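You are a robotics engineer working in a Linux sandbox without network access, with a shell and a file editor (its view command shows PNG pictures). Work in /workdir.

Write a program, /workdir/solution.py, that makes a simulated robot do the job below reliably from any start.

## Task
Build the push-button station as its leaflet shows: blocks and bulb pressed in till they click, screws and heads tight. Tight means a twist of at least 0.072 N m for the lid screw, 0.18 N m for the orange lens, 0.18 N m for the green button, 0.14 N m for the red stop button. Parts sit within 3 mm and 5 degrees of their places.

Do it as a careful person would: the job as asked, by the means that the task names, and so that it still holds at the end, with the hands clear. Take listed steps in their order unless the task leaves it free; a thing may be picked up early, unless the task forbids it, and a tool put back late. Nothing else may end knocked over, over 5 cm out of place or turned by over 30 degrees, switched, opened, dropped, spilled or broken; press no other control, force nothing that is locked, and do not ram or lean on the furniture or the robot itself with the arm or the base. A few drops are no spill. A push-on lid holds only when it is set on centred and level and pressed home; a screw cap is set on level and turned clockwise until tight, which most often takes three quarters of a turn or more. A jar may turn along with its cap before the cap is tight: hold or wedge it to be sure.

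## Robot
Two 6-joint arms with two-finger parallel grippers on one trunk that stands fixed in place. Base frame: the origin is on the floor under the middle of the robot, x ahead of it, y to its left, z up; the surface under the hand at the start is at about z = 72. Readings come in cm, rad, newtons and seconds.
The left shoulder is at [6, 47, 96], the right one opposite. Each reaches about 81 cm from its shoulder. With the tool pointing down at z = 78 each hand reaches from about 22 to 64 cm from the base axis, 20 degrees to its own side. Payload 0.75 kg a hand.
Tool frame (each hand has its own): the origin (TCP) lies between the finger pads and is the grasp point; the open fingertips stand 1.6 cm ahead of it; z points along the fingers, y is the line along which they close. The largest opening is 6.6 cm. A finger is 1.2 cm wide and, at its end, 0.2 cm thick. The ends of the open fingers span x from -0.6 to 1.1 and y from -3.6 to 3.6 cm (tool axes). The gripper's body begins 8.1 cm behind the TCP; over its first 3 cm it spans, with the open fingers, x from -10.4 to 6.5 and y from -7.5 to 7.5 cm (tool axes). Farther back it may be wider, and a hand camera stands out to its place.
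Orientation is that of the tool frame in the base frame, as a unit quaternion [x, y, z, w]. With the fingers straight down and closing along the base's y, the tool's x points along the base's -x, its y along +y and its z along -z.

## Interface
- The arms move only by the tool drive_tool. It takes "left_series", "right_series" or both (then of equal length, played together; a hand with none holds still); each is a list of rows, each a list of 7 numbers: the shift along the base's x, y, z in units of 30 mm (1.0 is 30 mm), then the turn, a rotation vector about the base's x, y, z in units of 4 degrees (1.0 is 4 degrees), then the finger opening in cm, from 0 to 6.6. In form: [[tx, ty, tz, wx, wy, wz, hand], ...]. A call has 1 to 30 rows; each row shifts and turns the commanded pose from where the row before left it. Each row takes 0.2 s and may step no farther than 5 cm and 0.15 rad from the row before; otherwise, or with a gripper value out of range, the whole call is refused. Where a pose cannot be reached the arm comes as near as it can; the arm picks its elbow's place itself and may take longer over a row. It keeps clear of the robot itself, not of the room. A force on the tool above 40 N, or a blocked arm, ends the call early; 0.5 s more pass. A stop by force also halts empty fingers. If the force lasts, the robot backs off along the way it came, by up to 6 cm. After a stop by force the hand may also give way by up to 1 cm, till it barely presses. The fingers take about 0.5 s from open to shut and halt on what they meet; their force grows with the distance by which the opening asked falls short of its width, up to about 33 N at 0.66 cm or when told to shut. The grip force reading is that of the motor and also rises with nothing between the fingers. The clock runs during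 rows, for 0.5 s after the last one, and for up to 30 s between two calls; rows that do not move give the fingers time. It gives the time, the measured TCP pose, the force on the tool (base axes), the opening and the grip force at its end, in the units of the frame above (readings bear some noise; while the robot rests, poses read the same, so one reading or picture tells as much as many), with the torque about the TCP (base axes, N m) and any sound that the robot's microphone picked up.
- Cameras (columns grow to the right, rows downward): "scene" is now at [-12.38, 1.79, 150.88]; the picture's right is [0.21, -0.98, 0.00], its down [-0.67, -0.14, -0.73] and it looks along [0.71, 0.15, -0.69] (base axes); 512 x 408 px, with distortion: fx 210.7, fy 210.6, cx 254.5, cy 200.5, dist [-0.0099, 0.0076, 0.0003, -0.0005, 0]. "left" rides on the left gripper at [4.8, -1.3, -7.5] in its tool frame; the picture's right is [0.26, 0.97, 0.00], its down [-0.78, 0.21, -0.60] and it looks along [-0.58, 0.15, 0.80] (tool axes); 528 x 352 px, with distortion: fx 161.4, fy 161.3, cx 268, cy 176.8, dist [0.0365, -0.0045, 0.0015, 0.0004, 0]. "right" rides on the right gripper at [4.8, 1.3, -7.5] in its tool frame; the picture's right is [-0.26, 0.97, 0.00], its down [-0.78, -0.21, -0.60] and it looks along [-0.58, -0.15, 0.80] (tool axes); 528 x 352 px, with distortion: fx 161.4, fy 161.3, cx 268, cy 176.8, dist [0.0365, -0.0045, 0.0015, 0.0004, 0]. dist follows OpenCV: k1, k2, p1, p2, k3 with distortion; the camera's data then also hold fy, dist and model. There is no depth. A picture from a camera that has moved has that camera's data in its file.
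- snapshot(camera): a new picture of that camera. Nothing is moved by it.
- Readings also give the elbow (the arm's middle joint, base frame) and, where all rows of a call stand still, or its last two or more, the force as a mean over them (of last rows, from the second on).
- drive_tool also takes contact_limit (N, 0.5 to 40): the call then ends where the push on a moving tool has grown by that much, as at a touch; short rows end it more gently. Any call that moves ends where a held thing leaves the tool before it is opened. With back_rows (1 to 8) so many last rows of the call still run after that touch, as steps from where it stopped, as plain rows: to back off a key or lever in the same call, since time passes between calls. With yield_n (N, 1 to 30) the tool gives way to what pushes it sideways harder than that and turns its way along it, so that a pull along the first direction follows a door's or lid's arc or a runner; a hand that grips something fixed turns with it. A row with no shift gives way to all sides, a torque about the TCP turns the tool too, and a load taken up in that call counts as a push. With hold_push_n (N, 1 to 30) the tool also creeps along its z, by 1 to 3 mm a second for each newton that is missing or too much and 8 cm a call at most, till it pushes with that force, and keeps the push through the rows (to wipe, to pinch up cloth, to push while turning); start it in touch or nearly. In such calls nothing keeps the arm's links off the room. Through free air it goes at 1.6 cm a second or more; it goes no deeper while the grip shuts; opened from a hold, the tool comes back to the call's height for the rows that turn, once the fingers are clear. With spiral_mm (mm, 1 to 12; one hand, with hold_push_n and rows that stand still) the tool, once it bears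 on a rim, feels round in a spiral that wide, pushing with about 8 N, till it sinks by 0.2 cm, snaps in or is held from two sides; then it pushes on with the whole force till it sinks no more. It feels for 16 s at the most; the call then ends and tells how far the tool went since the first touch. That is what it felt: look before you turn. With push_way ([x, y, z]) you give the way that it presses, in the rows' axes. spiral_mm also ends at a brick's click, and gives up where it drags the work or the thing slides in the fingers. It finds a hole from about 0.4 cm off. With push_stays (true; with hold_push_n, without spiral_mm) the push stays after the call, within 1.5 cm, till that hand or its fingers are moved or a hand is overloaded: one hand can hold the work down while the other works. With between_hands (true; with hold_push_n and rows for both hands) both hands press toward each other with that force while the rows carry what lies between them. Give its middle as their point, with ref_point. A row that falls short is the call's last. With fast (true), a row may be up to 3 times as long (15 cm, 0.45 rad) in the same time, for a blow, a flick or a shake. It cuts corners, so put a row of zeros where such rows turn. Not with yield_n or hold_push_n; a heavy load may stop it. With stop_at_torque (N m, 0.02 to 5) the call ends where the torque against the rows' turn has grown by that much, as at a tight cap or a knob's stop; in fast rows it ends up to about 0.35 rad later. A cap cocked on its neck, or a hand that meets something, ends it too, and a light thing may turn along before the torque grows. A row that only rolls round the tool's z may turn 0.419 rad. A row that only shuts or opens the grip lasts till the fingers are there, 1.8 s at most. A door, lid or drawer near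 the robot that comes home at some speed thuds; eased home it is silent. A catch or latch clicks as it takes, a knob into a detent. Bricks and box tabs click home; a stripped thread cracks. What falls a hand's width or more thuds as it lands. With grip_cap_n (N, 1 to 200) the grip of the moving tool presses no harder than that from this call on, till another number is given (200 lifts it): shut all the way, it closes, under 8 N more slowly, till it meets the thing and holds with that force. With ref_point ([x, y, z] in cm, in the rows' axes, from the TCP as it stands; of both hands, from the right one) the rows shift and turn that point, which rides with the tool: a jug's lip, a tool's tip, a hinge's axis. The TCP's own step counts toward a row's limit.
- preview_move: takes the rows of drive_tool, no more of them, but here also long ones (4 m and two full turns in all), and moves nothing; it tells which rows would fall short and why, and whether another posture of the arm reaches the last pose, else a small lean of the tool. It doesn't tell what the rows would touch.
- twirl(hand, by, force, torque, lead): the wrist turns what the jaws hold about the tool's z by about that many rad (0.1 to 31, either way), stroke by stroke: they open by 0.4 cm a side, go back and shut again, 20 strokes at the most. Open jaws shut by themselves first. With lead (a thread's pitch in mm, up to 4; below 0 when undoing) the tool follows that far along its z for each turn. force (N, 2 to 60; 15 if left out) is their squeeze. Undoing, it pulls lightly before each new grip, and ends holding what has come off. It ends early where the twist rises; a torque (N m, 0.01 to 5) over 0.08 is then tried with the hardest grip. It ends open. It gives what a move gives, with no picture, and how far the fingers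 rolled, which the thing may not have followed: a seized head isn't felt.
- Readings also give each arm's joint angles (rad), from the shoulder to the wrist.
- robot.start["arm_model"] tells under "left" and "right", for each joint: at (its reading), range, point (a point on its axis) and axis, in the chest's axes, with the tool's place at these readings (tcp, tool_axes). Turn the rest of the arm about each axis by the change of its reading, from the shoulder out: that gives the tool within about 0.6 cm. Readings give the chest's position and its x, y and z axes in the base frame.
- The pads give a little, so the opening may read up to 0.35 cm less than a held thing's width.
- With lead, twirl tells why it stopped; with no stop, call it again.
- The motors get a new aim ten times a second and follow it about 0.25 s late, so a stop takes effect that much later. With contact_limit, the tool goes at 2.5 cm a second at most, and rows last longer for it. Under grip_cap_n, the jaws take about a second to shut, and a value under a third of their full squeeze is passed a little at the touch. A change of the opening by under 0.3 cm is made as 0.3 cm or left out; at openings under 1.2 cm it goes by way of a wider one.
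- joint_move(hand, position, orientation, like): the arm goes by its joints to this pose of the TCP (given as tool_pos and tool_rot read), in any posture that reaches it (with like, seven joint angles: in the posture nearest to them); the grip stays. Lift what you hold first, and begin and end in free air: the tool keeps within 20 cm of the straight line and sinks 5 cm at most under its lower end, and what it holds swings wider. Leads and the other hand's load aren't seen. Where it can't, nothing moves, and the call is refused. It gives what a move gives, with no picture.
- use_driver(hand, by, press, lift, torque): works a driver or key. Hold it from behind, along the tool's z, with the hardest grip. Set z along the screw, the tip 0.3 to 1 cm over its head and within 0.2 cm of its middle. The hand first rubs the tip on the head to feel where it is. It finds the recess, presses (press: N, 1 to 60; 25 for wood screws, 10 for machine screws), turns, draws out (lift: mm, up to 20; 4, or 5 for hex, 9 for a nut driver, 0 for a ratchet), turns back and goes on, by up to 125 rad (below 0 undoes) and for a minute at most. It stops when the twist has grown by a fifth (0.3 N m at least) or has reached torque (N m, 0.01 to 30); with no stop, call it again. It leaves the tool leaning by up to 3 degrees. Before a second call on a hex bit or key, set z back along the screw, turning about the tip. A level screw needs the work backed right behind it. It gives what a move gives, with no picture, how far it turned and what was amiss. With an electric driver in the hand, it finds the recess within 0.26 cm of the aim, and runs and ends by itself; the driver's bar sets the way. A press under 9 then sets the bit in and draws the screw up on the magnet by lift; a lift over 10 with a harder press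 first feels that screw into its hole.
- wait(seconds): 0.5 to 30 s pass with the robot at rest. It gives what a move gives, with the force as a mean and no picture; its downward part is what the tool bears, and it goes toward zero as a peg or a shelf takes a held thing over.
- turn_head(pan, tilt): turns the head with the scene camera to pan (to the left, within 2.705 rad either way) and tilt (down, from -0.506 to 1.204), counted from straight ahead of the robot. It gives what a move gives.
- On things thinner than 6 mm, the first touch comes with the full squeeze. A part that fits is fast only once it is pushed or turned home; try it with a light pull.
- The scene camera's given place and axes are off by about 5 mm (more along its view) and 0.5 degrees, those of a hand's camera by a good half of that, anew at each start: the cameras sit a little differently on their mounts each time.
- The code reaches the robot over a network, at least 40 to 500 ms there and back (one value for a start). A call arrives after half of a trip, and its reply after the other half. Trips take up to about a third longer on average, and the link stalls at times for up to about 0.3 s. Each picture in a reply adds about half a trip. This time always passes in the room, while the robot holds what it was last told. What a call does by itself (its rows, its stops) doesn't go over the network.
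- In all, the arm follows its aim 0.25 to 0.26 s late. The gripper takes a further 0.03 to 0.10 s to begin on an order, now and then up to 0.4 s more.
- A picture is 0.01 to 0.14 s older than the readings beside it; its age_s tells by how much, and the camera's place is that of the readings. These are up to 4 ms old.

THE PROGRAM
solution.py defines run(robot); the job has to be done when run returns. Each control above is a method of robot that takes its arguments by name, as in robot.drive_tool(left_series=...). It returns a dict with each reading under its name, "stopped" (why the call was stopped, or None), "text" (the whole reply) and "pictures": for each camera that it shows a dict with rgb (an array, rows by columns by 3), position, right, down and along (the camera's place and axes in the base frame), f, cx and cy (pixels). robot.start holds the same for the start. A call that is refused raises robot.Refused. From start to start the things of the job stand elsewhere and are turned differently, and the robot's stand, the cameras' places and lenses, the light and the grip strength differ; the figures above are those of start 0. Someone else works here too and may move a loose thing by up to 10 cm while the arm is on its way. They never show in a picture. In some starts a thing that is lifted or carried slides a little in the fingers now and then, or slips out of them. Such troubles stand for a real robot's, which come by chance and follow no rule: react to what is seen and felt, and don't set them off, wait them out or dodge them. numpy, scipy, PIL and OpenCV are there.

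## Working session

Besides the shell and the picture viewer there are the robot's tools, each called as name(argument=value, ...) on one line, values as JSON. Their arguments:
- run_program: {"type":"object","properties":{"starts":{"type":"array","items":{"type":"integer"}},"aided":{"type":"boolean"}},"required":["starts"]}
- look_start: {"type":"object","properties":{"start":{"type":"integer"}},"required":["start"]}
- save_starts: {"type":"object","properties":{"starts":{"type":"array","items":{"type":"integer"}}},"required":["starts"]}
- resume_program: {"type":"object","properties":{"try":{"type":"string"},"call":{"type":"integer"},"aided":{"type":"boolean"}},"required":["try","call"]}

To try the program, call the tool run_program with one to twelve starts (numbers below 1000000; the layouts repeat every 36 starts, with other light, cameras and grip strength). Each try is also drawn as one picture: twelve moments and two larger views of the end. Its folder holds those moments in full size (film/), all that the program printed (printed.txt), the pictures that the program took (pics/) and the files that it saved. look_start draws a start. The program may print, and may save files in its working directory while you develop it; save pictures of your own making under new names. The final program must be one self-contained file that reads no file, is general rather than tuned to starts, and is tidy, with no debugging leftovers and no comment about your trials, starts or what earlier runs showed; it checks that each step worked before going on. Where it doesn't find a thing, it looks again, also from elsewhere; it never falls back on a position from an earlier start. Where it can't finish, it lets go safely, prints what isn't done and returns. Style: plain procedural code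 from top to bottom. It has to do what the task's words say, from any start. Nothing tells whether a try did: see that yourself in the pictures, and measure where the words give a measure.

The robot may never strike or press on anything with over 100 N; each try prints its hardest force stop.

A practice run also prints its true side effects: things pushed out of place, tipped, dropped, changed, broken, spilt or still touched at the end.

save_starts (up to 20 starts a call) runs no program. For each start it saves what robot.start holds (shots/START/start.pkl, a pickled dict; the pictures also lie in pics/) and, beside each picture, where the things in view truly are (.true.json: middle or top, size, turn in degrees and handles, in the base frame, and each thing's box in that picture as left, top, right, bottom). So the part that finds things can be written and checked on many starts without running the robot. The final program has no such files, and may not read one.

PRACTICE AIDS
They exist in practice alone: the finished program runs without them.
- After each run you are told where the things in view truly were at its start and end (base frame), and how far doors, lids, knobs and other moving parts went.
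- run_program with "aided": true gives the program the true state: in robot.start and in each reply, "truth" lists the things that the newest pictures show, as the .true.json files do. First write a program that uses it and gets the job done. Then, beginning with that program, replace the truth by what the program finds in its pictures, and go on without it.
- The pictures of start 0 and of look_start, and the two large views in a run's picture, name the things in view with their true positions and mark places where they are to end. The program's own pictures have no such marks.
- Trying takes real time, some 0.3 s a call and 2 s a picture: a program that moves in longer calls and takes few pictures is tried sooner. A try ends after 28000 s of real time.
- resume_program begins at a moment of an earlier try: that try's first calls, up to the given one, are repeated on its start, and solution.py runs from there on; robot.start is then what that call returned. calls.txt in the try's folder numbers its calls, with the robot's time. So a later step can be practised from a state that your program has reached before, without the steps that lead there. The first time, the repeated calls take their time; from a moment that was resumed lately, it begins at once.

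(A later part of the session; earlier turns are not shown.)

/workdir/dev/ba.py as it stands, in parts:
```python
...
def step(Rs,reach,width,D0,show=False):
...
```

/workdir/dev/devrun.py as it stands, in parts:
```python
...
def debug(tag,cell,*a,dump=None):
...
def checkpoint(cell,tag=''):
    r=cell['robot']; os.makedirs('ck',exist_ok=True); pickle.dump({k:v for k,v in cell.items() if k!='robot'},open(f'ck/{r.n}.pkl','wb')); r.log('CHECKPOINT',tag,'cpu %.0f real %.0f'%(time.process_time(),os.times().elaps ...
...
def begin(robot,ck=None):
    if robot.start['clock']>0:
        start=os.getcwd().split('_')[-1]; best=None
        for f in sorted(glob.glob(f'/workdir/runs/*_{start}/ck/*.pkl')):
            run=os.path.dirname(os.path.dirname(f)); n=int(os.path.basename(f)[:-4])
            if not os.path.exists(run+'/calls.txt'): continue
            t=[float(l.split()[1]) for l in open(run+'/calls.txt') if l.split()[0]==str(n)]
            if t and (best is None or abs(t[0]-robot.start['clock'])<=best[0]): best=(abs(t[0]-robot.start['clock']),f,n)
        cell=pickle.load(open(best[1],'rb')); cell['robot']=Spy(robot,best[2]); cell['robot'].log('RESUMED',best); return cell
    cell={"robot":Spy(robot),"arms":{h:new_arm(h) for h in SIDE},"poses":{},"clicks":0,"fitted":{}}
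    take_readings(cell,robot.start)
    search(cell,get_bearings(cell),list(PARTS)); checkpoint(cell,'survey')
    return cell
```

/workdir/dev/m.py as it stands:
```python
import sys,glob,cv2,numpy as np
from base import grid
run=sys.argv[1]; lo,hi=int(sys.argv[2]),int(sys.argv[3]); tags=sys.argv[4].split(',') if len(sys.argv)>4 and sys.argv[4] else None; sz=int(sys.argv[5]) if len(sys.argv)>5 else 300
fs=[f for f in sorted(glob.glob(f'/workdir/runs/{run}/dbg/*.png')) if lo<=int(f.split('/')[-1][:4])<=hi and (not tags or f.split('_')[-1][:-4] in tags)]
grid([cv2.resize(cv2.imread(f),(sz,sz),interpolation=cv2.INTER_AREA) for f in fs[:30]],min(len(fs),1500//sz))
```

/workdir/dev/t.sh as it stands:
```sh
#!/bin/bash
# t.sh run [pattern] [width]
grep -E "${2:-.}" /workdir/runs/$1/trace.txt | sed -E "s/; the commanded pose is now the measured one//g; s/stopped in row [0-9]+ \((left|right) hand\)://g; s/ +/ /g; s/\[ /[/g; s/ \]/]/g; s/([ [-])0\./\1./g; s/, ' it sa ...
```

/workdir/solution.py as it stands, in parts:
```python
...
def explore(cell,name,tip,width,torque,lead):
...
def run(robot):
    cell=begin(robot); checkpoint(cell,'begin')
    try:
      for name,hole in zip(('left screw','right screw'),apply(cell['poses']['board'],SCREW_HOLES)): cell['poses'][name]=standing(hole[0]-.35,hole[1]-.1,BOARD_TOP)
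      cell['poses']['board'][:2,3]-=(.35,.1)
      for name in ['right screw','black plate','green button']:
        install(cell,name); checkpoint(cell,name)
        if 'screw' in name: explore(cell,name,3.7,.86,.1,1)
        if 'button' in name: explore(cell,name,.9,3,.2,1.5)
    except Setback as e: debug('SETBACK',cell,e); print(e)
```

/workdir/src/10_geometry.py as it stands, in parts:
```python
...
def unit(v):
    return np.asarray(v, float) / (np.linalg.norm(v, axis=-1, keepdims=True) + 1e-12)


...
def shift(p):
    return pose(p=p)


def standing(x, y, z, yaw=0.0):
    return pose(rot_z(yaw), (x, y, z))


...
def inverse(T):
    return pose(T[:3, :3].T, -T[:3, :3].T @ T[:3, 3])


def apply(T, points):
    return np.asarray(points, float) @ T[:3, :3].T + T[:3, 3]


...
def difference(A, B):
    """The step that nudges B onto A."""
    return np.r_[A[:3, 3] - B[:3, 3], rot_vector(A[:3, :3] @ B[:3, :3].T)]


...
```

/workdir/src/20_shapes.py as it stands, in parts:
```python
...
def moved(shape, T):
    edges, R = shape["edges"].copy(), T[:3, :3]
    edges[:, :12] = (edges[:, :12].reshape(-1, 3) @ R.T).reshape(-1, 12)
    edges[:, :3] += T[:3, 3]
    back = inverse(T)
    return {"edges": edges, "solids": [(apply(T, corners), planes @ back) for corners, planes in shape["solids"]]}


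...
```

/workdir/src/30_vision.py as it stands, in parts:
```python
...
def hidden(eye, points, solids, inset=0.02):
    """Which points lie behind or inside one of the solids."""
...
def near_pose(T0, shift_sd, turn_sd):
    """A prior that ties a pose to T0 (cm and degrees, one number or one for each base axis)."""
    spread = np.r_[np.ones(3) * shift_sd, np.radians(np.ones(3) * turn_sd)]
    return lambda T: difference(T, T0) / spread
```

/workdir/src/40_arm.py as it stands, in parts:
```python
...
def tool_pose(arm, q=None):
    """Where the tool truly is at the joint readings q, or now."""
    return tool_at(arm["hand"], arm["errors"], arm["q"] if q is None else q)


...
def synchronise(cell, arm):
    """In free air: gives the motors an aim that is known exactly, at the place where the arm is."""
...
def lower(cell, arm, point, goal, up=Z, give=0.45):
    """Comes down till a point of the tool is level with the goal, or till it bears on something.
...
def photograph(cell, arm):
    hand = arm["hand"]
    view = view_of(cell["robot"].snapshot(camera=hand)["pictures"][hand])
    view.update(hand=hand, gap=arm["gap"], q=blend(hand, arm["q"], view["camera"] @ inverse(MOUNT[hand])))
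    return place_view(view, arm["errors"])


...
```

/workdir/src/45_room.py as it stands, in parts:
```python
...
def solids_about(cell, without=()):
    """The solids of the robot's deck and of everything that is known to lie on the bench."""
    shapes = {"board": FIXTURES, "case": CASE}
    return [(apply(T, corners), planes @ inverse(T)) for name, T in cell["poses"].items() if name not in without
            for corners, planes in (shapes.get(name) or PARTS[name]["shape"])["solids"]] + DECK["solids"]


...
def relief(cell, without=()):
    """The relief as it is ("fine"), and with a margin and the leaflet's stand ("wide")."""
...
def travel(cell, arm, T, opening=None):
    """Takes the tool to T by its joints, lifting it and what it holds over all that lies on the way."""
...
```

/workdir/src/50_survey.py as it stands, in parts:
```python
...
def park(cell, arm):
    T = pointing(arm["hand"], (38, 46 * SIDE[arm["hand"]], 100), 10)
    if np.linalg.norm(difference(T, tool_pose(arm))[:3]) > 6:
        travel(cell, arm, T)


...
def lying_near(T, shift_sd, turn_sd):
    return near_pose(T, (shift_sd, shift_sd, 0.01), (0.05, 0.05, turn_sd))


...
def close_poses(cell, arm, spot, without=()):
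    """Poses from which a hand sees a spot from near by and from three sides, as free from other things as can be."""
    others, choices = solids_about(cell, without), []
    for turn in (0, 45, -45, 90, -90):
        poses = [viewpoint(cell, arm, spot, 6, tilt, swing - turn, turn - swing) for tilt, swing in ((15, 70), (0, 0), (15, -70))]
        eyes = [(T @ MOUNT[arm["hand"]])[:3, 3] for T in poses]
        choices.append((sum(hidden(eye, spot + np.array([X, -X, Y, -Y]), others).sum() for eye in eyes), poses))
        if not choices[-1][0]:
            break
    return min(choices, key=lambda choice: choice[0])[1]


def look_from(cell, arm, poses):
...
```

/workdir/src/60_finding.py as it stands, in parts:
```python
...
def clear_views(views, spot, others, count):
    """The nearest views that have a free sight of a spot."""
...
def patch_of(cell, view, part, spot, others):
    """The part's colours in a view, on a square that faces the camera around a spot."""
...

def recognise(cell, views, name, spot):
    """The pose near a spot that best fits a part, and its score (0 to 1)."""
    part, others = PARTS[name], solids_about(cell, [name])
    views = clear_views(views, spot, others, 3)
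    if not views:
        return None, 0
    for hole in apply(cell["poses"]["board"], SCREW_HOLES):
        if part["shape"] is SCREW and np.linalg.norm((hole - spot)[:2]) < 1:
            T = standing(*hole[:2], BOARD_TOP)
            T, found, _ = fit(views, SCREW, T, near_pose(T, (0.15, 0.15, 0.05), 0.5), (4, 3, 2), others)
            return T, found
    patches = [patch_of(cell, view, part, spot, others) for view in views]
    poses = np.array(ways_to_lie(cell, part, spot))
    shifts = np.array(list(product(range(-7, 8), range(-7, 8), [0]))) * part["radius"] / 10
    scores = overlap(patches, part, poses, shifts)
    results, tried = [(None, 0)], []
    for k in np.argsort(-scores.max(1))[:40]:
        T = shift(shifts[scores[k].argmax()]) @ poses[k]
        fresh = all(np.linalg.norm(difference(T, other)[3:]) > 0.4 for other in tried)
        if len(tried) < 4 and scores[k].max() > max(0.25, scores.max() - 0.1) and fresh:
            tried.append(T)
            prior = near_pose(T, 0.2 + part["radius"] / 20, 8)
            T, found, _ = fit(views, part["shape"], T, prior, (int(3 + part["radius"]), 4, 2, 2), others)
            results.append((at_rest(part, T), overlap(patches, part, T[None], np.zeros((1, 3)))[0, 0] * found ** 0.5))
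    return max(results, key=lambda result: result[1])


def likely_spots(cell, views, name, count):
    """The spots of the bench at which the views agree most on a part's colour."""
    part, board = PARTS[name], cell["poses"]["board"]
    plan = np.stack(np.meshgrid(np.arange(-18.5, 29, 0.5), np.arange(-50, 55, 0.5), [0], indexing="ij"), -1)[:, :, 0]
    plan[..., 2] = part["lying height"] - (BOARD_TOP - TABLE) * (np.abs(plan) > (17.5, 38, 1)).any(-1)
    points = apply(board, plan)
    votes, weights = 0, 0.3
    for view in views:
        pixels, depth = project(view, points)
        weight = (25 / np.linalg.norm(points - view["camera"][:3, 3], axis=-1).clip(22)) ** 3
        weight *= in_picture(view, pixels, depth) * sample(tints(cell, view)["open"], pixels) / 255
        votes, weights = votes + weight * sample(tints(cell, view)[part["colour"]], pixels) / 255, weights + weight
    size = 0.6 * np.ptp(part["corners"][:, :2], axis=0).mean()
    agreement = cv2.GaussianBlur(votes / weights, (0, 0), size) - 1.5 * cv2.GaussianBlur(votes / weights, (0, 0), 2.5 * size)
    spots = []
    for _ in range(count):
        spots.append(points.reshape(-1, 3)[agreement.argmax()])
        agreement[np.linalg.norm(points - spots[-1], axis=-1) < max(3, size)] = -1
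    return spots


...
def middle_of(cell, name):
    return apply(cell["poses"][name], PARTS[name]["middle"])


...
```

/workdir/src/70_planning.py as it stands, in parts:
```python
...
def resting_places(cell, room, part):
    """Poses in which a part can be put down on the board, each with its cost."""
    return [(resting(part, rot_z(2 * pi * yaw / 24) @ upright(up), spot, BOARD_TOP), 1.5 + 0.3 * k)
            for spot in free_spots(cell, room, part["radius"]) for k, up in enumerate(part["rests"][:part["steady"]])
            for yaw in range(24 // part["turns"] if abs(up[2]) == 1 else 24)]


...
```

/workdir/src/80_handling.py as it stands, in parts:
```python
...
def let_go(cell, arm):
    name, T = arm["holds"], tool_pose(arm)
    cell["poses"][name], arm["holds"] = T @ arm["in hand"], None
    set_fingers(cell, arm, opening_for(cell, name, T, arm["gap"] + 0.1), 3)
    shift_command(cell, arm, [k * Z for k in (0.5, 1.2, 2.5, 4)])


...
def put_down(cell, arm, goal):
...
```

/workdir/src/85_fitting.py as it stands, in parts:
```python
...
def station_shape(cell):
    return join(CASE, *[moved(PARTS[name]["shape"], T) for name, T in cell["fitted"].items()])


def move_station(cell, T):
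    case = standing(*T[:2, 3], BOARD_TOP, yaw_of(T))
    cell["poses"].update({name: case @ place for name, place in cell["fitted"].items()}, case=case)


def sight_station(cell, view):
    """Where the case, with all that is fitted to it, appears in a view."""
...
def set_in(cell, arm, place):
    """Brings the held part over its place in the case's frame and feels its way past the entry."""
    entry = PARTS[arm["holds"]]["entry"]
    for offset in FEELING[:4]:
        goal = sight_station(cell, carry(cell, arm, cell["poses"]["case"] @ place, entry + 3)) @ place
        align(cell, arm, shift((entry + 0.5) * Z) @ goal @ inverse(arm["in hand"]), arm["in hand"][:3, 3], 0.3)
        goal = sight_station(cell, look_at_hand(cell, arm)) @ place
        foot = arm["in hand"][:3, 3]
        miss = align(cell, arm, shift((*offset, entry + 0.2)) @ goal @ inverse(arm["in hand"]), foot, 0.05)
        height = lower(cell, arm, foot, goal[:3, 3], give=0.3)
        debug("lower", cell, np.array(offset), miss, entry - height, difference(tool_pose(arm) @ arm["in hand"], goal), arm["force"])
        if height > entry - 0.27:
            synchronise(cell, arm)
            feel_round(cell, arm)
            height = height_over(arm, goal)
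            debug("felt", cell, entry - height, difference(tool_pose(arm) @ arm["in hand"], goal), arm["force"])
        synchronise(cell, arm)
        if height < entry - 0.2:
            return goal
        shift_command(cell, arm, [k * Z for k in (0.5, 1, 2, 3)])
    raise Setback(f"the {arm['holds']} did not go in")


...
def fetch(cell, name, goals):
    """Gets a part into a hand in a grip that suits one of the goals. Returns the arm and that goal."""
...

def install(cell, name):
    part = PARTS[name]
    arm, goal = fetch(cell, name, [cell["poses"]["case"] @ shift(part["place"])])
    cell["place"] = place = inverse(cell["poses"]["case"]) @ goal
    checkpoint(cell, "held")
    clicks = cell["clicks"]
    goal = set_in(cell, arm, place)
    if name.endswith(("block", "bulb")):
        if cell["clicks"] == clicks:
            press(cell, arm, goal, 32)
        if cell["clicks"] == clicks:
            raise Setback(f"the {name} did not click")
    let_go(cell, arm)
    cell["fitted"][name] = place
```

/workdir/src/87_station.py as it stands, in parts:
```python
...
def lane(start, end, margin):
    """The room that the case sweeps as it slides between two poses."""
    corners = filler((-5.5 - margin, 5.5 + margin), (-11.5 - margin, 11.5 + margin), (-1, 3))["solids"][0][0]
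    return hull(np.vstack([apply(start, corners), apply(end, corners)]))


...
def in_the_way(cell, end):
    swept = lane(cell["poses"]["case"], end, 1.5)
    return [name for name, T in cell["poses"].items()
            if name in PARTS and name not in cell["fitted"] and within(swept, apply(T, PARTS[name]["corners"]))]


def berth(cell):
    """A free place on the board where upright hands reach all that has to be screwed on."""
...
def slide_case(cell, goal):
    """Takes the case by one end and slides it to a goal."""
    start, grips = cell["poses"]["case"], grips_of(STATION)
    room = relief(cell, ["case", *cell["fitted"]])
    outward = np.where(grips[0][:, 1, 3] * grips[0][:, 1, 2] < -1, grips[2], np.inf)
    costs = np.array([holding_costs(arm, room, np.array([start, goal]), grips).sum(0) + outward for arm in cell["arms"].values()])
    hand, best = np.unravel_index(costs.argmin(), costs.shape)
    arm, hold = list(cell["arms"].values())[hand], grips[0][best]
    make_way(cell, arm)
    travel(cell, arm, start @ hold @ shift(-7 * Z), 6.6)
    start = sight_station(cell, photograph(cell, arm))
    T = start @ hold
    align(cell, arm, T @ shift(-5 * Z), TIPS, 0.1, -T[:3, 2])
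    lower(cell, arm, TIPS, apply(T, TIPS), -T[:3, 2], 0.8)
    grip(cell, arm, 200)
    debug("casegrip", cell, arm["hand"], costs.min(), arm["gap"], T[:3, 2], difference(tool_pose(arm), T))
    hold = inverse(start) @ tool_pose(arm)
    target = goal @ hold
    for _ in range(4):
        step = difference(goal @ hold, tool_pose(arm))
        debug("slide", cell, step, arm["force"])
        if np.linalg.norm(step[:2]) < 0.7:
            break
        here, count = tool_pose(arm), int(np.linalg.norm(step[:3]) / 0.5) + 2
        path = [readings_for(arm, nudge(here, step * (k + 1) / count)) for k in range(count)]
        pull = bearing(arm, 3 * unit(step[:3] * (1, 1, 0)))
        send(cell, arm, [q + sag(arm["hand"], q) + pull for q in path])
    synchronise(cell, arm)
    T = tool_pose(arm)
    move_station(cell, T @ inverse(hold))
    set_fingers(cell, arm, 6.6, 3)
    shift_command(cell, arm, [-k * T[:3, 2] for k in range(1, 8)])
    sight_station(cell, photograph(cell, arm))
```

resume_program(try="021_start7", call=320, aided=true)

```text
start 7: the program ran to its end; ended at 713 s after 53 calls; force stops 0; side effects: none; picture: runs/022_start7/film.png
truly, at the start (base frame, cm): station lid middle [33.0, 7.3, 74.8], turned 83.0 degrees; white legend plate middle [53.8, 38.9, 73.3], turned 160.0 degrees; black legend plate middle [42.6, 29.0, 73.3], turned -90.0 degrees; red legend plate middle [42.6, 35.5, 73.3], turned -90.0 degrees; white lamp block middle [43.3, 22.5, 74.5], turned -90.0 degrees; green switch block middle [55.7, 1.6, 73.8], turned 165.0 degrees; red switch block middle [58.0, 11.3, 73.8], turned 0.0 degrees; pilot bulb middle [31.0, 31.1, 73.5], turned -8.0 degrees; lid screw middle [42.3, -11.8, 74.9], turned -90.0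 degrees; lid screw middle [42.3, -16.2, 74.9], turned -90.0 degrees; orange lens middle [38.7, -33.4, 73.8], turned -96.0 degrees; green button middle [30.1, -29.6, 73.8], turned 162.0 degrees; red stop button middle [26.5, -17.6, 74.3], turned -2.0 degrees; station case middle [45.3, 5.0, 74.8], turned -90.0 degrees; button kit board middle [41.3, 5.0, 73.6], turned -90.0 degrees; red screwdriver middle [50.3, -19.5, 74.4], turned 90.0 degrees
truly, at the end (base frame, cm): station lid middle [26.6, 3.7, 75.1], turned 55.0 degrees; white legend plate middle [53.5, 38.9, 73.3], turned 160.0 degrees; black legend plate middle [42.3, 28.9, 73.3], turned -90.0 degrees; red legend plate middle [42.3, 35.4, 73.3], turned -90.0 degrees; white lamp block middle [37.8, 8.1, 75.7], turned -87.0 degrees; green switch block middle [38.1, 3.5, 75.9], turned 94.0 degrees; red switch block middle [38.4, -1.1, 75.9], turned 94.0 degrees; pilot bulb middle [37.8, 8.1, 77.7], turned 105.0 degrees; lid screw middle [42.0, -11.9, 74.9], turned -90.0 degrees; lid screw middle [42.1, -16.3, 74.9], turned -90.0 degrees; orange lens middle [38.6, -33.4, 73.8], turned -95.0 degrees; green button middle [29.9, -29.7, 73.8], turned 162.0 degrees; red stop button middle [26.3, -17.7, 74.3], turned -2.0 degrees; red screwdriver middle [50.1, -19.5, 74.4], turned 90.0 degrees; station case middle [38.1, 3.5, 74.8], turned -86.0 degrees; button kit board middle [41.0, 4.9, 73.6], turned -90.0 degrees
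there is no way to take the right screw to its place
```

```bash
cd /workdir && dev/t.sh 022_start7 . 260 | grep -v -E " (station|hover|down) "
```

```text
[320 607s] RESUMED (9.299999999999955, '/workdir/runs/021_start7/ck/320.pkl', 320)
[320 607s] CHECKPOINT begin cpu 1 real 231
[327 623s] inspect right screw 0 [41.816 -16.557 74.89]
[367 699s] inspect right screw 0 [42.025 -12.134 74.899]
[373 712s] inspect right screw .504 [41.843 -12.157 75.897]
[373 712s] SETBACK there is no way to take the right screw to its place
```

```bash
cd /workdir && python - <<'E'
p='src/60_finding.py'; s=open(p).read()
a=s.index('def recognise'); b=s.index('    patches = [patch_of(')
s=s[:a]+'''def screw_hole(cell, name, spot):
    """The hole of the screws' holder that lies at a spot, if the part is a screw."""
    holes = apply(cell["poses"]["board"], SCREW_HOLES)
    return next((hole for hole in holes if name.endswith("screw") and np.linalg.norm((hole - spot)[:2]) < 1), None)


def recognise(cell, views, name, spot):
    """The pose near a spot that best fits a part, and its score (0 to 1)."""
    part, others, hole = PARTS[name], solids_about(cell, [name]), screw_hole(cell, name, spot)
    views = clear_views(views, spot if hole is None else hole, others, 3)
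    if not views:
        return None, 0
    if hole is not None:
        T = standing(*hole[:2], BOARD_TOP)
        return fit(views, SCREW, T, near_pose(T, (0.2, 0.2, 0.05), 0.5), (5, 3, 2), others)[:2]
'''+s[b:]
open(p,'w').write(s)

p='src/50_survey.py'; s=open(p).read()
s=s.replace("hidden(eye, spot + np.array([X, -X, Y, -Y]), others)","hidden(eye, spot + np.array([X, -X, Y, -Y]) + 0.6 * Z, others)")
open(p,'w').write(s)

p='src/70_planning.py'; s=open(p).read()
s=s.replace('''    spots = []
    for cost in (np.abs(left''','''    if cell["lane"]:
        cramped += 1000 * ((points @ cell["lane"]["solids"][0][1][:, :3].T + cell["lane"]["solids"][0][1][:, 3]).max(-1) < radius + 1)
    spots = []
    for cost in (np.abs(left''')
open(p,'w').write(s)

p='src/85_fitting.py'; s=open(p).read()
s=s.replace("give=0.3)","give=0.35)").replace("if height > entry - 0.27:","if height > entry - 0.19:").replace("if height < entry - 0.2:","if height <= entry - 0.19:")
s=s.replace('''    arm, goal = fetch(cell, name, [cell["poses"]["case"] @ shift(part["place"])])
    cell["place"] = place = inverse(cell["poses"]["case"]) @ goal
''','''    proud = shift(0.7 * name.endswith("screw") * Z)
    arm, goal = fetch(cell, name, [cell["poses"]["case"] @ shift(part["place"]) @ proud])
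    cell["place"] = place = inverse(cell["poses"]["case"]) @ goal @ inverse(proud)
''')
s=s.replace('''    let_go(cell, arm)
    cell["fitted"][name] = place
''','''    else:
        height = lower(cell, arm, arm["in hand"][:3, 3], (goal @ proud)[:3, 3], give=0.6)
        debug("settle", cell, height, arm["force"])
        synchronise(cell, arm)
    let_go(cell, arm)
    cell["fitted"][name] = check_place(cell, arm, name, place)
''')
s=s.replace('def install(','''def check_place(cell, arm, name, place):
    """Measures from three sides how a part sits in the station."""
    shape, others = PARTS[name]["shape"], solids_about(cell, [name])
    views = look_from(cell, arm, close_poses(cell, arm, middle_of(cell, name) + Z, [name]))
    case = cell["poses"]["case"]
    case = fit(views, station_shape(cell), case, near_pose(case, (0.4, 0.4, 0.1), (0.5, 0.5, 2)), (8, 4, 2, 2), moved(shape, cell["poses"][name])["solids"])[0]
    move_station(cell, case)
    fits = [fit(views, shape, T, near_pose(T, 0.3, 5), (6, 3, 2, 2), solids_about(cell, [name])) for T in (case @ place, shift(0.6 * Z) @ case @ place, cell["poses"][name])]
    T, found, _ = max(fits, key=lambda result: result[1])
    debug("check", cell, views[0], shape, T, name, [round(f[1], 2) for f in fits], difference(inverse(case) @ T, place), dump=views)
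    cell["poses"][name] = T
    return inverse(case) @ T


def install(''')
open(p,'w').write(s)

p='src/87_station.py'; s=open(p).read()
s=s.replace("    target = goal @ hold\n","").replace("step = difference(goal @ hold, tool_pose(arm))","step = difference(shift(0.6 * Z) @ goal @ hold, tool_pose(arm))").replace("3 * unit(step[:3]","1.5 * unit(step[:3]")
s=s.replace('''    synchronise(cell, arm)
    T = tool_pose(arm)''','''    synchronise(cell, arm)
    lower(cell, arm, TIPS, apply(goal @ hold, TIPS))
    T = tool_pose(arm)''')
s=s.replace('''    sight_station(cell, photograph(cell, arm))
''','''    view, board = photograph(cell, arm), cell["poses"]["board"]
    sight_station(cell, view)
    cell["poses"]["board"] = fit([view], BOARD, board, lying_near(board, 0.5, 1), (6, 3, 2), solids_about(cell, ["board"]))[0]
    debug("board", cell, difference(cell["poses"]["board"], board))


def bring_case_near(cell):
    """Slides the case into easy reach, after putting aside the parts that lie on its way."""
    goal = berth(cell)
    cell["lane"] = lane(cell["poses"]["case"], goal, 1.5)
    debug("berth", cell, goal[:3, 3], in_the_way(cell, goal))
    for name in in_the_way(cell, goal):
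        goals = [T for T, _ in resting_places(cell, relief(cell, [name]), PARTS[name])]
        put_down(cell, *fetch(cell, name, goals))
    slide_case(cell, goal)
    cell["lane"] = None
''')
open(p,'w').write(s)
p='dev/devrun.py'; s=open(p).read()
s=s.replace('"fitted":{}}','"fitted":{},"lane":None}')
open(p,'w').write(s)
p='solution.py'; s=open(p).read()
a=s.index("      for name,hole"); b=s.index("      for name in ['right")
s=s[:a]+"      install(cell,'lid'); bring_case_near(cell); checkpoint(cell,'berth')\n"+s[b:]
s=s.replace("""        install(cell,name); checkpoint(cell,name)
        if 'screw' in name: explore(cell,name,3.7,.86,.1,1)
        if 'button' in name: explore(cell,name,.9,3,.2,1.5)
""","""       try:
        install(cell,name); checkpoint(cell,name)
        if 'screw' in name: explore(cell,name,3.7,.86,.1,1)
        if 'button' in name: explore(cell,name,.9,3,.2,1.5)
       except Setback as e:
        debug('SETBACK',cell,e)
        for arm in cell['arms'].values():
            if arm['holds']: park(cell,arm); travel(cell,arm,shift(-20*Z)@tool_pose(arm)); let_go(cell,arm); cell['poses'].pop(name)
""")
open(p,'w').write(s)
E
```

```text
(no output)
```

run_program(starts=[7,0,13], aided=true)

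```text
start 7: the program ran to its end; ended at 751 s after 332 calls; force stops 0; side effects: none; picture: runs/023_start7/film.png
truly, at the start (base frame, cm): station lid middle [33.0, 7.3, 74.8], turned 83.0 degrees; white legend plate middle [53.8, 38.9, 73.3], turned 160.0 degrees; black legend plate middle [42.6, 29.0, 73.3], turned -90.0 degrees; red legend plate middle [42.6, 35.5, 73.3], turned -90.0 degrees; white lamp block middle [43.3, 22.5, 74.5], turned -90.0 degrees; green switch block middle [55.7, 1.6, 73.8], turned 165.0 degrees; red switch block middle [58.0, 11.3, 73.8], turned 0.0 degrees; pilot bulb middle [31.0, 31.1, 73.5], turned -8.0 degrees; lid screw middle [42.3, -11.8, 74.9], turned -90.0 degrees; lid screw middle [42.3, -16.2, 74.9], turned -90.0 degrees; orange lens middle [38.7, -33.4, 73.8], turned -96.0 degrees; green button middle [30.1, -29.6, 73.8], turned 162.0 degrees; red stop button middle [26.5, -17.6, 74.3], turned -2.0 degrees; station case middle [45.3, 5.0, 74.8], turned -90.0 degrees; button kit board middle [41.3, 5.0, 73.6], turned -90.0 degrees; red screwdriver middle [50.3, -19.5, 74.4], turned 90.0 degrees
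truly, at the end (base frame, cm): station lid middle [35.9, 4.3, 78.3], turned -84.0 degrees; white legend plate middle [53.6, 38.9, 73.3], turned 160.0 degrees; black legend plate middle [35.3, 4.2, 79.7], turned -84.0 degrees; red legend plate middle [42.4, 35.5, 73.3], turned -90.0 degrees; white lamp block middle [43.1, 22.5, 74.5], turned -90.0 degrees; green switch block middle [55.5, 1.6, 73.8], turned 172.0 degrees; red switch block middle [57.9, 11.3, 73.7], turned 0.0 degrees; pilot bulb middle [31.0, 31.2, 73.5], turned 40.0 degrees; lid screw middle [42.1, -16.2, 74.9], turned -90.0 degrees; orange lens middle [38.6, -33.4, 73.8], turned -95.0 degrees; green button middle [35.9, 4.3, 80.4], turned 36.0 degrees; red stop button middle [26.3, -17.6, 74.3], turned -2.0 degrees; station case middle [36.0, 4.3, 74.8], turned -84.0 degrees; button kit board middle [41.1, 5.0, 73.6], turned -90.0 degrees; red screwdriver middle [50.1, -19.5, 74.4], turned 90.0 degrees; button station leaflet middle [75.6, -2.5, 85.3], turned -93.0 degrees

start 0: the program ran to its end; ended at 880 s after 433 calls; force stops 0; side effects: none; picture: runs/023_start0/film.png
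truly, at the start (base frame, cm): station lid middle [38.8, 0.0, 74.8], turned -90.0 degrees; white legend plate middle [56.5, 42.4, 72.4], turned -24.0 degrees; black legend plate middle [36.6, 15.8, 73.3], turned 177.0 degrees; red legend plate middle [47.6, 30.5, 73.3], turned -90.0 degrees; white lamp block middle [35.3, 26.2, 73.8], turned 158.0 degrees; green switch block middle [61.7, 2.7, 73.8], turned -10.0 degrees; red switch block middle [65.0, 23.9, 72.9], turned 177.0 degrees; pilot bulb middle [39.7, 10.9, 73.5], turned -71.0 degrees; lid screw middle [47.3, -16.8, 74.9], turned -90.0 degrees; lid screw middle [47.3, -21.2, 74.9], turned -90.0 degrees; orange lens middle [32.5, -30.6, 74.2], turned 160.0 degrees; green button middle [30.2, -12.9, 73.8], turned -150.0 degrees; red stop button middle [32.1, -21.5, 74.3], turned -164.0 degrees; button kit board middle [46.3, 0.0, 73.6], turned -90.0 degrees; station case middle [50.3, 0.0, 74.8], turned -90.0 degrees
truly, at the end (base frame, cm): station lid middle [40.1, -1.5, 78.3], turned -88.0 degrees; white legend plate middle [56.5, 42.4, 72.4], turned -24.0 degrees; black legend plate middle [33.2, 9.6, 73.3], turned -174.0 degrees; red legend plate middle [47.2, 30.5, 73.3], turned -90.0 degrees; white lamp block middle [34.8, 26.2, 73.8], turned 162.0 degrees; green switch block middle [61.4, 2.7, 73.8], turned -12.0 degrees; red switch block middle [65.0, 23.9, 72.9], turned 177.0 degrees; pilot bulb middle [43.7, 23.9, 73.5], turned 60.0 degrees; lid screw middle [40.4, -9.3, 77.7], turned -60.0 degrees; lid screw middle [47.0, -21.2, 74.9], turned -90.0 degrees; orange lens middle [32.2, -30.7, 74.2], turned 160.0 degrees; green button middle [40.1, -1.5, 80.4], turned 97.0 degrees; red stop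 button middle [31.8, -21.6, 74.3], turned -164.0 degrees; station case middle [40.1, -1.5, 74.8], turned -88.0 degrees; button kit board middle [45.9, 0.0, 73.6], turned -90.0 degrees; red screwdriver middle [55.0, -24.5, 74.4], turned 90.0 degrees

start 13: the program ran to its end; ended at 778 s after 369 calls; force stops 0; side effects: none; picture: runs/023_start13/film.png
truly, at the start (base frame, cm): station lid middle [36.2, 5.2, 74.8], turned -55.0 degrees; white legend plate middle [45.3, 44.5, 72.9], turned 53.0 degrees; black legend plate middle [47.6, 29.0, 73.3], turned -90.0 degrees; red legend plate middle [56.5, 46.8, 72.4], turned -62.0 degrees; white lamp block middle [48.3, 22.5, 74.5], turned -90.0 degrees; green switch block middle [64.2, 28.1, 73.4], turned 0.0 degrees; red switch block middle [64.9, 15.3, 73.3], turned -23.0 degrees; pilot bulb middle [36.5, 19.9, 73.5], turned -45.0 degrees; lid screw middle [47.3, -11.8, 74.9], turned -90.0 degrees; orange lens middle [33.1, -21.1, 74.2], turned -82.0 degrees; green button middle [37.6, -10.3, 73.8], turned -33.0 degrees; red stop button middle [33.9, -30.8, 74.3], turned -67.0 degrees; station case middle [50.3, 5.0, 74.8], turned -90.0 degrees; button kit board middle [46.3, 5.0, 73.6], turned -90.0 degrees; red screwdriver middle [55.3, -19.5, 74.4], turned 90.0 degrees
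truly, at the end (base frame, cm): station lid middle [39.1, 5.6, 78.3], turned -86.0 degrees; white legend plate middle [45.3, 44.9, 72.4], turned 50.0 degrees; black legend plate middle [38.5, 5.6, 79.7], turned -87.0 degrees; white lamp block middle [47.8, 22.6, 74.5], turned -90.0 degrees; green switch block middle [64.0, 28.2, 73.3], turned 0.0 degrees; red switch block middle [64.9, 15.3, 73.2], turned -24.0 degrees; lid screw middle [39.6, -2.2, 78.0], turned 82.0 degrees; lid screw middle [46.9, -16.1, 74.9], turned -90.0 degrees; orange lens middle [32.7, -21.1, 74.2], turned -82.0 degrees; green button middle [39.1, 5.6, 80.4], turned 136.0 degrees; red stop button middle [33.6, -30.8, 74.3], turned -67.0 degrees; station case middle [39.1, 5.6, 74.8], turned -87.0 degrees; button kit board middle [45.8, 5.1, 73.6], turned -90.0 degrees; red screwdriver middle [54.9, -19.4, 74.4], turned 90.0 degrees; button station leaflet middle [80.6, 11.2, 85.3], turned -91.0 degrees
```

```bash
cd /workdir && dev/t.sh 023_start7 . 230 | grep -v -E " (station|hover|down|inspect|before) "
```

```text
[66 136s] CHECKPOINT survey cpu 18 real 100
[66 136s] CHECKPOINT begin cpu 18 real 100
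[72 160s] PLAN lid left True .126 2.18 [.023 .172 -.985] [-.001 -.174 -.985]
[81 178s] grip 2.07 2.18 [.035 .075 -.017 -.011 -.005 .001]
[83 180s] hand .803 .803 [.032 .001 .031 -.005 .008 -.] 2.07
[83 180s] CHECKPOINT held cpu 19 real 127
[85 186s] hand .774 .774 [-. . .006 .004 -.001 -.] 2.07
[87 189s] hand .792 .792 [-.002 -.001 .002 .002 . -.] 2.07
[94 202s] lower [0 0] [.002 -.029 .08] .381 [.037 .001 .009 -.005 -.003 -.] [-.1 -.4 1.1]
[95 203s] settle .009 [-1.3 .5 -.7]
[104 219s] check lid [np.float64(0.85), np.float64(0.85), np.float64(0.85)] [-.012 -.119 -.102 .002 -.009 .]
[104 219s] berth [37.301 2.781 72.899] []
[121 239s] casegrip left .043 5.79 [-.013 -.181 -.983] [-.134 .064 -.153 -.001 .002 .002]
[121 239s] slide [-8.049 -1.968 .622 .007 -.012 -.001] [-2.78 2.99 3.45]
[122 244s] slide [-1.367 -1.194 .736 -.011 -.004 -.038] [6.7 .9 -4.3]
[123 245s] slide [-.805 -.797 .732 -.01 -.006 -.027] [6.1 .5 -3.7]
[124 247s] slide [-.804 -.792 .738 -.011 -.006 -.027] [5.9 .6 -3.3]
[129 253s] board [-.265 .206 -.024 -.001 .001 -.002]
[129 253s] CHECKPOINT berth cpu 20 real 229
[136 269s] PLAN right screw right True .0 .86 [.001 .002 -1.] [. . -1.]
[144 283s] grip .8 .86 [.061 .033 .012 .006 -.008 -.004]
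[146 284s] hand .455 .455 [.044 -. -.025 -.003 -.08 -.001] .8
[146 284s] CHECKPOINT held cpu 21 real 252
[148 287s] hand .492 .492 [.013 .012 .038 .008 -.003 .003] .8
[153 298s] hand .509 .509 [-. .02 .028 -.009 .048 .005] .8
[159 310s] lower [0 0] [-.012 .001 -.113] .283 [.035 .022 3.367 .003 -.004 -.006] [.4 -.3 1.1]
[162 313s] settle 2.706 [-3. -3.1 1.3]
[171 327s] check right screw [np.float64(0.66), np.float64(0.7), np.float64(0.18)] [-.032 -.06 .085 .019 -.013 -.]
[171 327s] CHECKPOINT right screw cpu 23 real 296
[174 332s] seen .769 [('lid screw', [38.9, -3.8, 78.0], -86.0, 0)] .453 [.105 .038 9.114] .009 .04 [-2.8 -3.6 -.1] 6.59
[180 340s] CHECKPOINT twirl cpu 23 real 304
[181 376s] NOTE twirl None ['fingers rolled: 4.695', 'strokes: 5']
[182 376s] after .588 [('lid screw', [38.8, -3.9, 77.9], -30.0, 0)] .514 [-.117 -.11 4.769] 2.59 .03 [-.92 -1.27 -.08] 1.58
[186 383s] seen .408 [('lid screw', [38.8, -3.9, 77.9], -30.0, 0)] .497 [.001 -.123 8.07] .01 -.06 [-.8 -2.3 -2.] 6.59
[194 422s] NOTE twirl the grip shut on nothing ['fingers rolled: 2.618', 'strokes: 2', 'stopped: the grip shut on nothing']
[195 422s] after .0 [('lid screw', [38.9, -3.9, 77.9], -176.0, 0)] .497 [-.175 -.105 5.412] -.532 -.01 [-.83 -.66 .15] .0
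[199 426s] seen .707 [('lid screw', [38.9, -3.9, 77.9], -176.0, 0)] .206 [.046 .168 8.442] .01 .05 [.1 .9 -1.4] 6.59
[206 443s] PLAN black plate left True .304 3.06 [-. . -1.] [. . -1.]
[215 459s] grip 3.0 3.06 [.04 .117 -.112 .001 .002 -.001]
[217 460s] hand .62 .62 [.003 -.013 -.006 -.014 -.007 -.002] 3.0
[217 460s] CHECKPOINT held cpu 25 real 448
[219 464s] hand .593 .593 [.066 -.002 .219 .012 .054 .002] 2.98
[221 467s] hand .564 .564 [-.009 -.002 .025 -.003 -.001 .] 2.98
[229 479s] lower [0 0] [-.014 .036 -.072] .915 [.027 -.111 .065 -.011 -.004 .001] [1. -1.9 9.8]
[234 484s] settle .15 [-2.1 2.4 .9]
[243 497s] check black plate [np.float64(0.59), np.float64(0.58), np.float64(0.59)] [-.009 -.08 -.095 -.022 .005 -.]
[243 497s] CHECKPOINT black plate cpu 27 real 490
[250 515s] PLAN green button right True .231 3.0 [-.285 .19 -.94] [.325 .106 -.94]
[259 529s] grip 2.85 3.0 [-.075 -.063 -.154 .003 -. -.]
[261 531s] hand .708 .708 [-.045 -.025 .067 -.008 -.005 -.002] 2.85
[261 531s] CHECKPOINT held cpu 28 real 511
[263 537s] hand .703 .703 [-.001 -.001 -.002 .005 -.005 .002] 2.85
[268 547s] hand .709 .709 [-.015 -.006 .023 -. -.004 -.003] 2.85
[274 557s] lower [0 0] [.02 .009 .029] .185 [.099 .123 .615 .006 -.006 .013] [.7 . 2.]
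[276 567s] it sank and bears again, or is held from two sides ['the right tool went since the first touch: [-.23, -.58, -.53]'
[276 567s] felt .664 [.069 -.016 .136 -.002 -.011 .01] [-.2 -.36 4.03]
[282 572s] settle .154 [-1.8 -4.4 2.]
[291 586s] check green button [np.float64(0.64), np.float64(0.64), np.float64(0.64)] [-.029 -.124 .277 .008 -.019 .019]
[291 586s] CHECKPOINT green button cpu 29 real 598
[295 596s] seen .746 [('black legend plate', [37.8, 3.9, 79.7], -87.0, 0), ('green button', [38.4, 3.9, 80.7], 33.0, 0)] .178 [-.094 -.278 6.798] -.037 -.01 [-3.1 4.1 -.3] 6.57
[301 606s] CHECKPOINT twirl cpu 29 real 610
[302 633s] NOTE twirl None ['fingers rolled: 4.695', 'strokes: 4']
[303 633s] after .617 [('black legend plate', [37.8, 3.8, 79.7], -87.0, 0), ('green button', [38.4, 3.8, 80.6], 126.0, 0)] .126 [.247 -.262 2.642] -2.608 .04 [.16 .34 1.12] 4.52
[307 641s] seen .627 [('black legend plate', [37.8, 3.8, 79.7], -87.0, 0), ('green button', [38.4, 3.8, 80.6], 126.0, 0)] .093 [-.135 .35 5.437] -.031 -.03 [2.3 -1.6 -1.4] 6.59
[314 679s] NOTE twirl None ['fingers rolled: 4.695', 'strokes: 4']
[315 679s] after .626 [('black legend plate', [37.7, 3.8, 79.7], -86.0, 0), ('green button', [38.4, 3.9, 80.5], -137.0, 0)] .006 [.509 .436 2.835] -1.567 .04 [-2.84 3.37 -.18] 4.58
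[319 685s] seen .697 [('black legend plate', [37.7, 3.8, 79.7], -86.0, 0), ('green button', [38.4, 3.9, 80.5], -137.0, 0)] -.103 [.129 .184 5.653] -.03 -.04 [3. -3.1 -.9] 6.57
[327 746s] NOTE twirl the force on the tool changed by as much as was asked ['stopped: the force on the tool changed by as much as was asked', 'fingers rolled: 3.368', 'strokes: 3']
[328 746s] after .121 [] .209 [.087 .107 3.217] -.965 -.05 [1. -.9 3.5] 6.59
[332 751s] seen .057 [] -.146 [.009 .123 5.493] -.026 -.05 [2.6 -4. -.8] 6.59
```

```bash
cd /workdir && for s in 0 13; do dev/t.sh 023_start$s "PLAN|lower|felt|settle|check|twirl |after|SETB|sank|went|slide" 200 | sed "s/np.float64//g; s/('black legend plate[^)]*), //" | grep -v CHECKP | cut -c1-150; echo; done; sed -n 322,328p runs/023_start7/calls.txt; cd dev; python m.py 023_start7 136 332 hand,check,before,after 214
```

```text
[72 149s] PLAN lid left True .702 2.18 [.643 -. -.766] [.643 -. -.766]
[99 184s] lower [0 0] [.056 -.013 .057] .339 [.057 -.075 .051 -.016 -.018 -.011] [-1.8 .9 4.4]
[105 189s] settle .148 [-3.4 3.2 3.]
[115 211s] check lid [(0.78), (0.78), (0.78)] [-.013 .01 .018 -.004 -.012 -.001]
[121 224s] PLAN bulb left True .332 1.18 [. -. -1.] [-. . -1.]
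[157 270s] slide [-11.059 -1.988 .58 -.005 -.015 .005] [-6.68 4.96 1.8]
[158 275s] slide [-1.806 -1.408 .788 -.005 -.005 -.05] [7.3 1.8 -4.]
[159 277s] slide [-1.166 -.996 .78 -.008 -.009 -.038] [6.7 2.4 -2.2]
[160 278s] slide [-.955 -.891 .787 -.01 -.011 -.035] [3.7 1.9 -3.2]
[172 299s] PLAN right screw right True .0 .86 [-.001 . -1.] [. . -1.]
[197 330s] lower [0 0] [-.027 -.018 -.144] 3.127 [.011 .009 .523 .005 -.006 -.008] [-.8 -2.8 13.3]
[198 331s] settle -.153 [-.9 -1.8 2.2]
[207 345s] check right screw [(0.66), (0.66), (0.68)] [-.097 .051 .272 .007 -.005 -.009]
[216 373s] NOTE twirl None ['fingers rolled: 4.695', 'strokes: 3']
[217 373s] after .254 [('lid screw', [41.2, -8.8, 78.0], 25.0, 0)] .437 [-.109 -.194 5.031] 1.52 .01 [1.26 1.23 .45] 1.5
[230 415s] NOTE twirl None ['fingers rolled: 4.695', 'strokes: 5']
[231 415s] after .225 [('lid screw', [41.1, -8.9, 77.9], 80.0, 0)] -.048 [-.381 -.066 5.538] 1.55 .04 [.39 .58 -.44] 1.48
[244 450s] NOTE twirl None ['fingers rolled: 4.695', 'strokes: 3']
[245 450s] after .394 [('lid screw', [40.8, -9.0, 77.8], 172.0, 0)] -.11 [-.556 -.364 5.654] 1.539 -.01 [-2.39 -2.74 .33] 1.56
[258 484s] NOTE twirl None ['fingers rolled: 4.695', 'strokes: 3']
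[259 484s] after .129 [('lid screw', [40.7, -9.0, 77.8], -96.0, 0)] -.147 [-.477 -.36 5.62] 1.529 .02 [2.05 2.04 -.24] 1.47
[274 522s] NOTE twirl None ['fingers rolled: 4.695', 'strokes: 3']
[275 522s] after .0 [('lid screw', [40.6, -9.1, 77.7], 1.0, 0)] -.28 [-.586 -.399 5.725] 1.525 .01 [1.29 1.03 1.39] 1.54
[287 551s] NOTE twirl the twist at the wrist rose to the torque asked for ['fingers rolled: 1.361', 'strokes: 2', 'stopped: the twist at the wrist ros
[288 551s] after .0 [('lid screw', [40.6, -9.2, 77.7], -60.0, 0)] -.28 [-.604 -.538 5.793] .824 .0 [-.37 -.61 .01] 1.57
[339 645s] SETBACK there is no way to take the black plate to its place
[346 665s] PLAN green button right True .077 3.0 [-.158 .072 -.985] [.111 .134 -.985]
[371 705s] lower [0 0] [-.037 . .038] .517 [.025 .078 .283 .008 -.004 -.002] [-2.3 -2.6 6.7]
[375 708s] settle .299 [-2.3 -2. .4]
[384 721s] check green button [(0.64), (0.64), (0.64)] [.003 .05 .338 .01 -.014 .033]
[396 770s] NOTE twirl None ['fingers rolled: 4.695', 'strokes: 5']
[397 770s] after .586 [('green button', [40.2, -1.4, 80.6], -166.0, 0)] .189 [.016 -.018 2.649] 2.585 .01 [-.53 -.86 -.34] 4.51
[411 824s] NOTE twirl None ['fingers rolled: 4.695', 'strokes: 5']
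[412 824s] after .587 [('green button', [40.1, -1.4, 80.5], -73.0, 0)] .037 [.124 .131 2.713] 2.597 .04 [-.59 -1.09 1.26] 4.51
[428 874s] NOTE twirl the twist at the wrist rose to the torque asked for ['fingers rolled: 3.683', 'strokes: 4', 'stopped: the twist at the wrist ros
[429 874s] after .632 [('green button', [40.1, -1.5, 80.4], 97.0, 0)] -.004 [-.042 .01 2.208] 2.136 .0 [-.65 -.55 .5] 4.49

[72 162s] PLAN lid left True .233 2.18 [.281 .195 -.94] [.342 . -.94]
[90 194s] lower [0 0] [.031 -.009 .098] .336 [.002 .001 .054 -.005 -.003 -.005] [.1 -.4 .3]
[95 199s] settle .133 [-3.6 4.1 .4]
[104 212s] check lid [(0.86), (0.87), (0.87)] [-.001 .041 -.004 -.005 -.007 -.003]
[122 236s] slide [-12.007 .045 .552 -.002 -.004 .001] [-4.36 3.54 2.35]
[123 242s] slide [-1.194 -.932 .697 -.012 -.002 -.043] [5.9 .6 -.9]
[124 244s] slide [-.924 -.761 .677 -.008 -.003 -.038] [5.6 1.5 .]
[125 245s] slide [-.92 -.764 .678 -.008 -.002 -.037] [6. .9 -.6]
[137 268s] PLAN right screw right True .036 .86 [.121 .122 -.985] [.106 .137 -.985]
[163 305s] lower [0 0] [-.034 .015 -.121] 3.209 [-.032 -.018 .441 .006 -.01 .004] [-1.4 -2. 11.]
[164 306s] settle -.247 [-2.2 -2.5 -4.6]
[173 321s] check right screw [(0.51), (0.59), (0.56)] [-.046 .035 .379 .013 -.012 .003]
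[186 389s] NOTE twirl the grip shut on nothing ['fingers rolled: 3.403', 'strokes: 3', 'stopped: the grip shut on nothing']
[187 389s] after .149 [('lid screw', [39.6, -2.2, 78.0], 82.0, 0)] .289 [1.269 -.09 5.614] 1.488 -.02 [-.04 .31 .35] .0
[198 413s] PLAN black plate left True .123 3.06 [-. . -1.] [. . -1.]
[226 462s] lower [0 0] [-. -.005 -.004] .852 [.033 -.071 .128 -.009 -.004 -.] [-1.3 .6 6.3]
[232 468s] settle .142 [-2.2 4.1 2.8]
[241 482s] check black plate [(0.61), (0.61), (0.61)] [.002 .027 -.004 -.02 -.001 .017]
[288 576s] PLAN green button right True .436 3.0 [-.294 -.175 -.94] [.324 .11 -.94]
[317 633s] lower [0 0] [.041 .047 .068] .533 [.01 .109 .267 .007 -.01 .002] [-1.8 -.7 9.4]
[320 636s] settle .433 [-2. -3.5 -1.2]
[329 655s] check green button [(0.66), (0.66), (0.66)] [-.004 .065 .339 .006 -.014 -.035]
[341 698s] NOTE twirl None ['fingers rolled: 4.695', 'strokes: 3']
[342 698s] after .656 [('green button', [39.2, 5.6, 80.6], -130.0, 0)] .177 [-.013 .122 2.688] -1.569 .04 [-.05 .09 -.25] 4.49
[352 730s] NOTE twirl None ['fingers rolled: 4.695', 'strokes: 3']
[353 730s] after .662 [('green button', [39.1, 5.6, 80.5], -37.0, 0)] .058 [-.044 .092 2.644] -1.57 -.01 [1.61 -2.28 .1] 4.49
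[364 772s] NOTE twirl the twist at the wrist rose to the torque asked for ['fingers rolled: 3.456', 'strokes: 4', 'stopped: the twist at the wrist ros
[365 772s] after .599 [('green button', [39.1, 5.6, 80.4], 136.0, 0)] .082 [-.197 .011 2.338] .688 -.06 [-.01 -.01 .17] 4.5

322 692.5 s drive_tool
323 693.5 s drive_tool
324 694.4 s drive_tool
325 695.4 s drive_tool
326 695.6 s snapshot
327 745.6 s twirl
328 745.8 s snapshot
```

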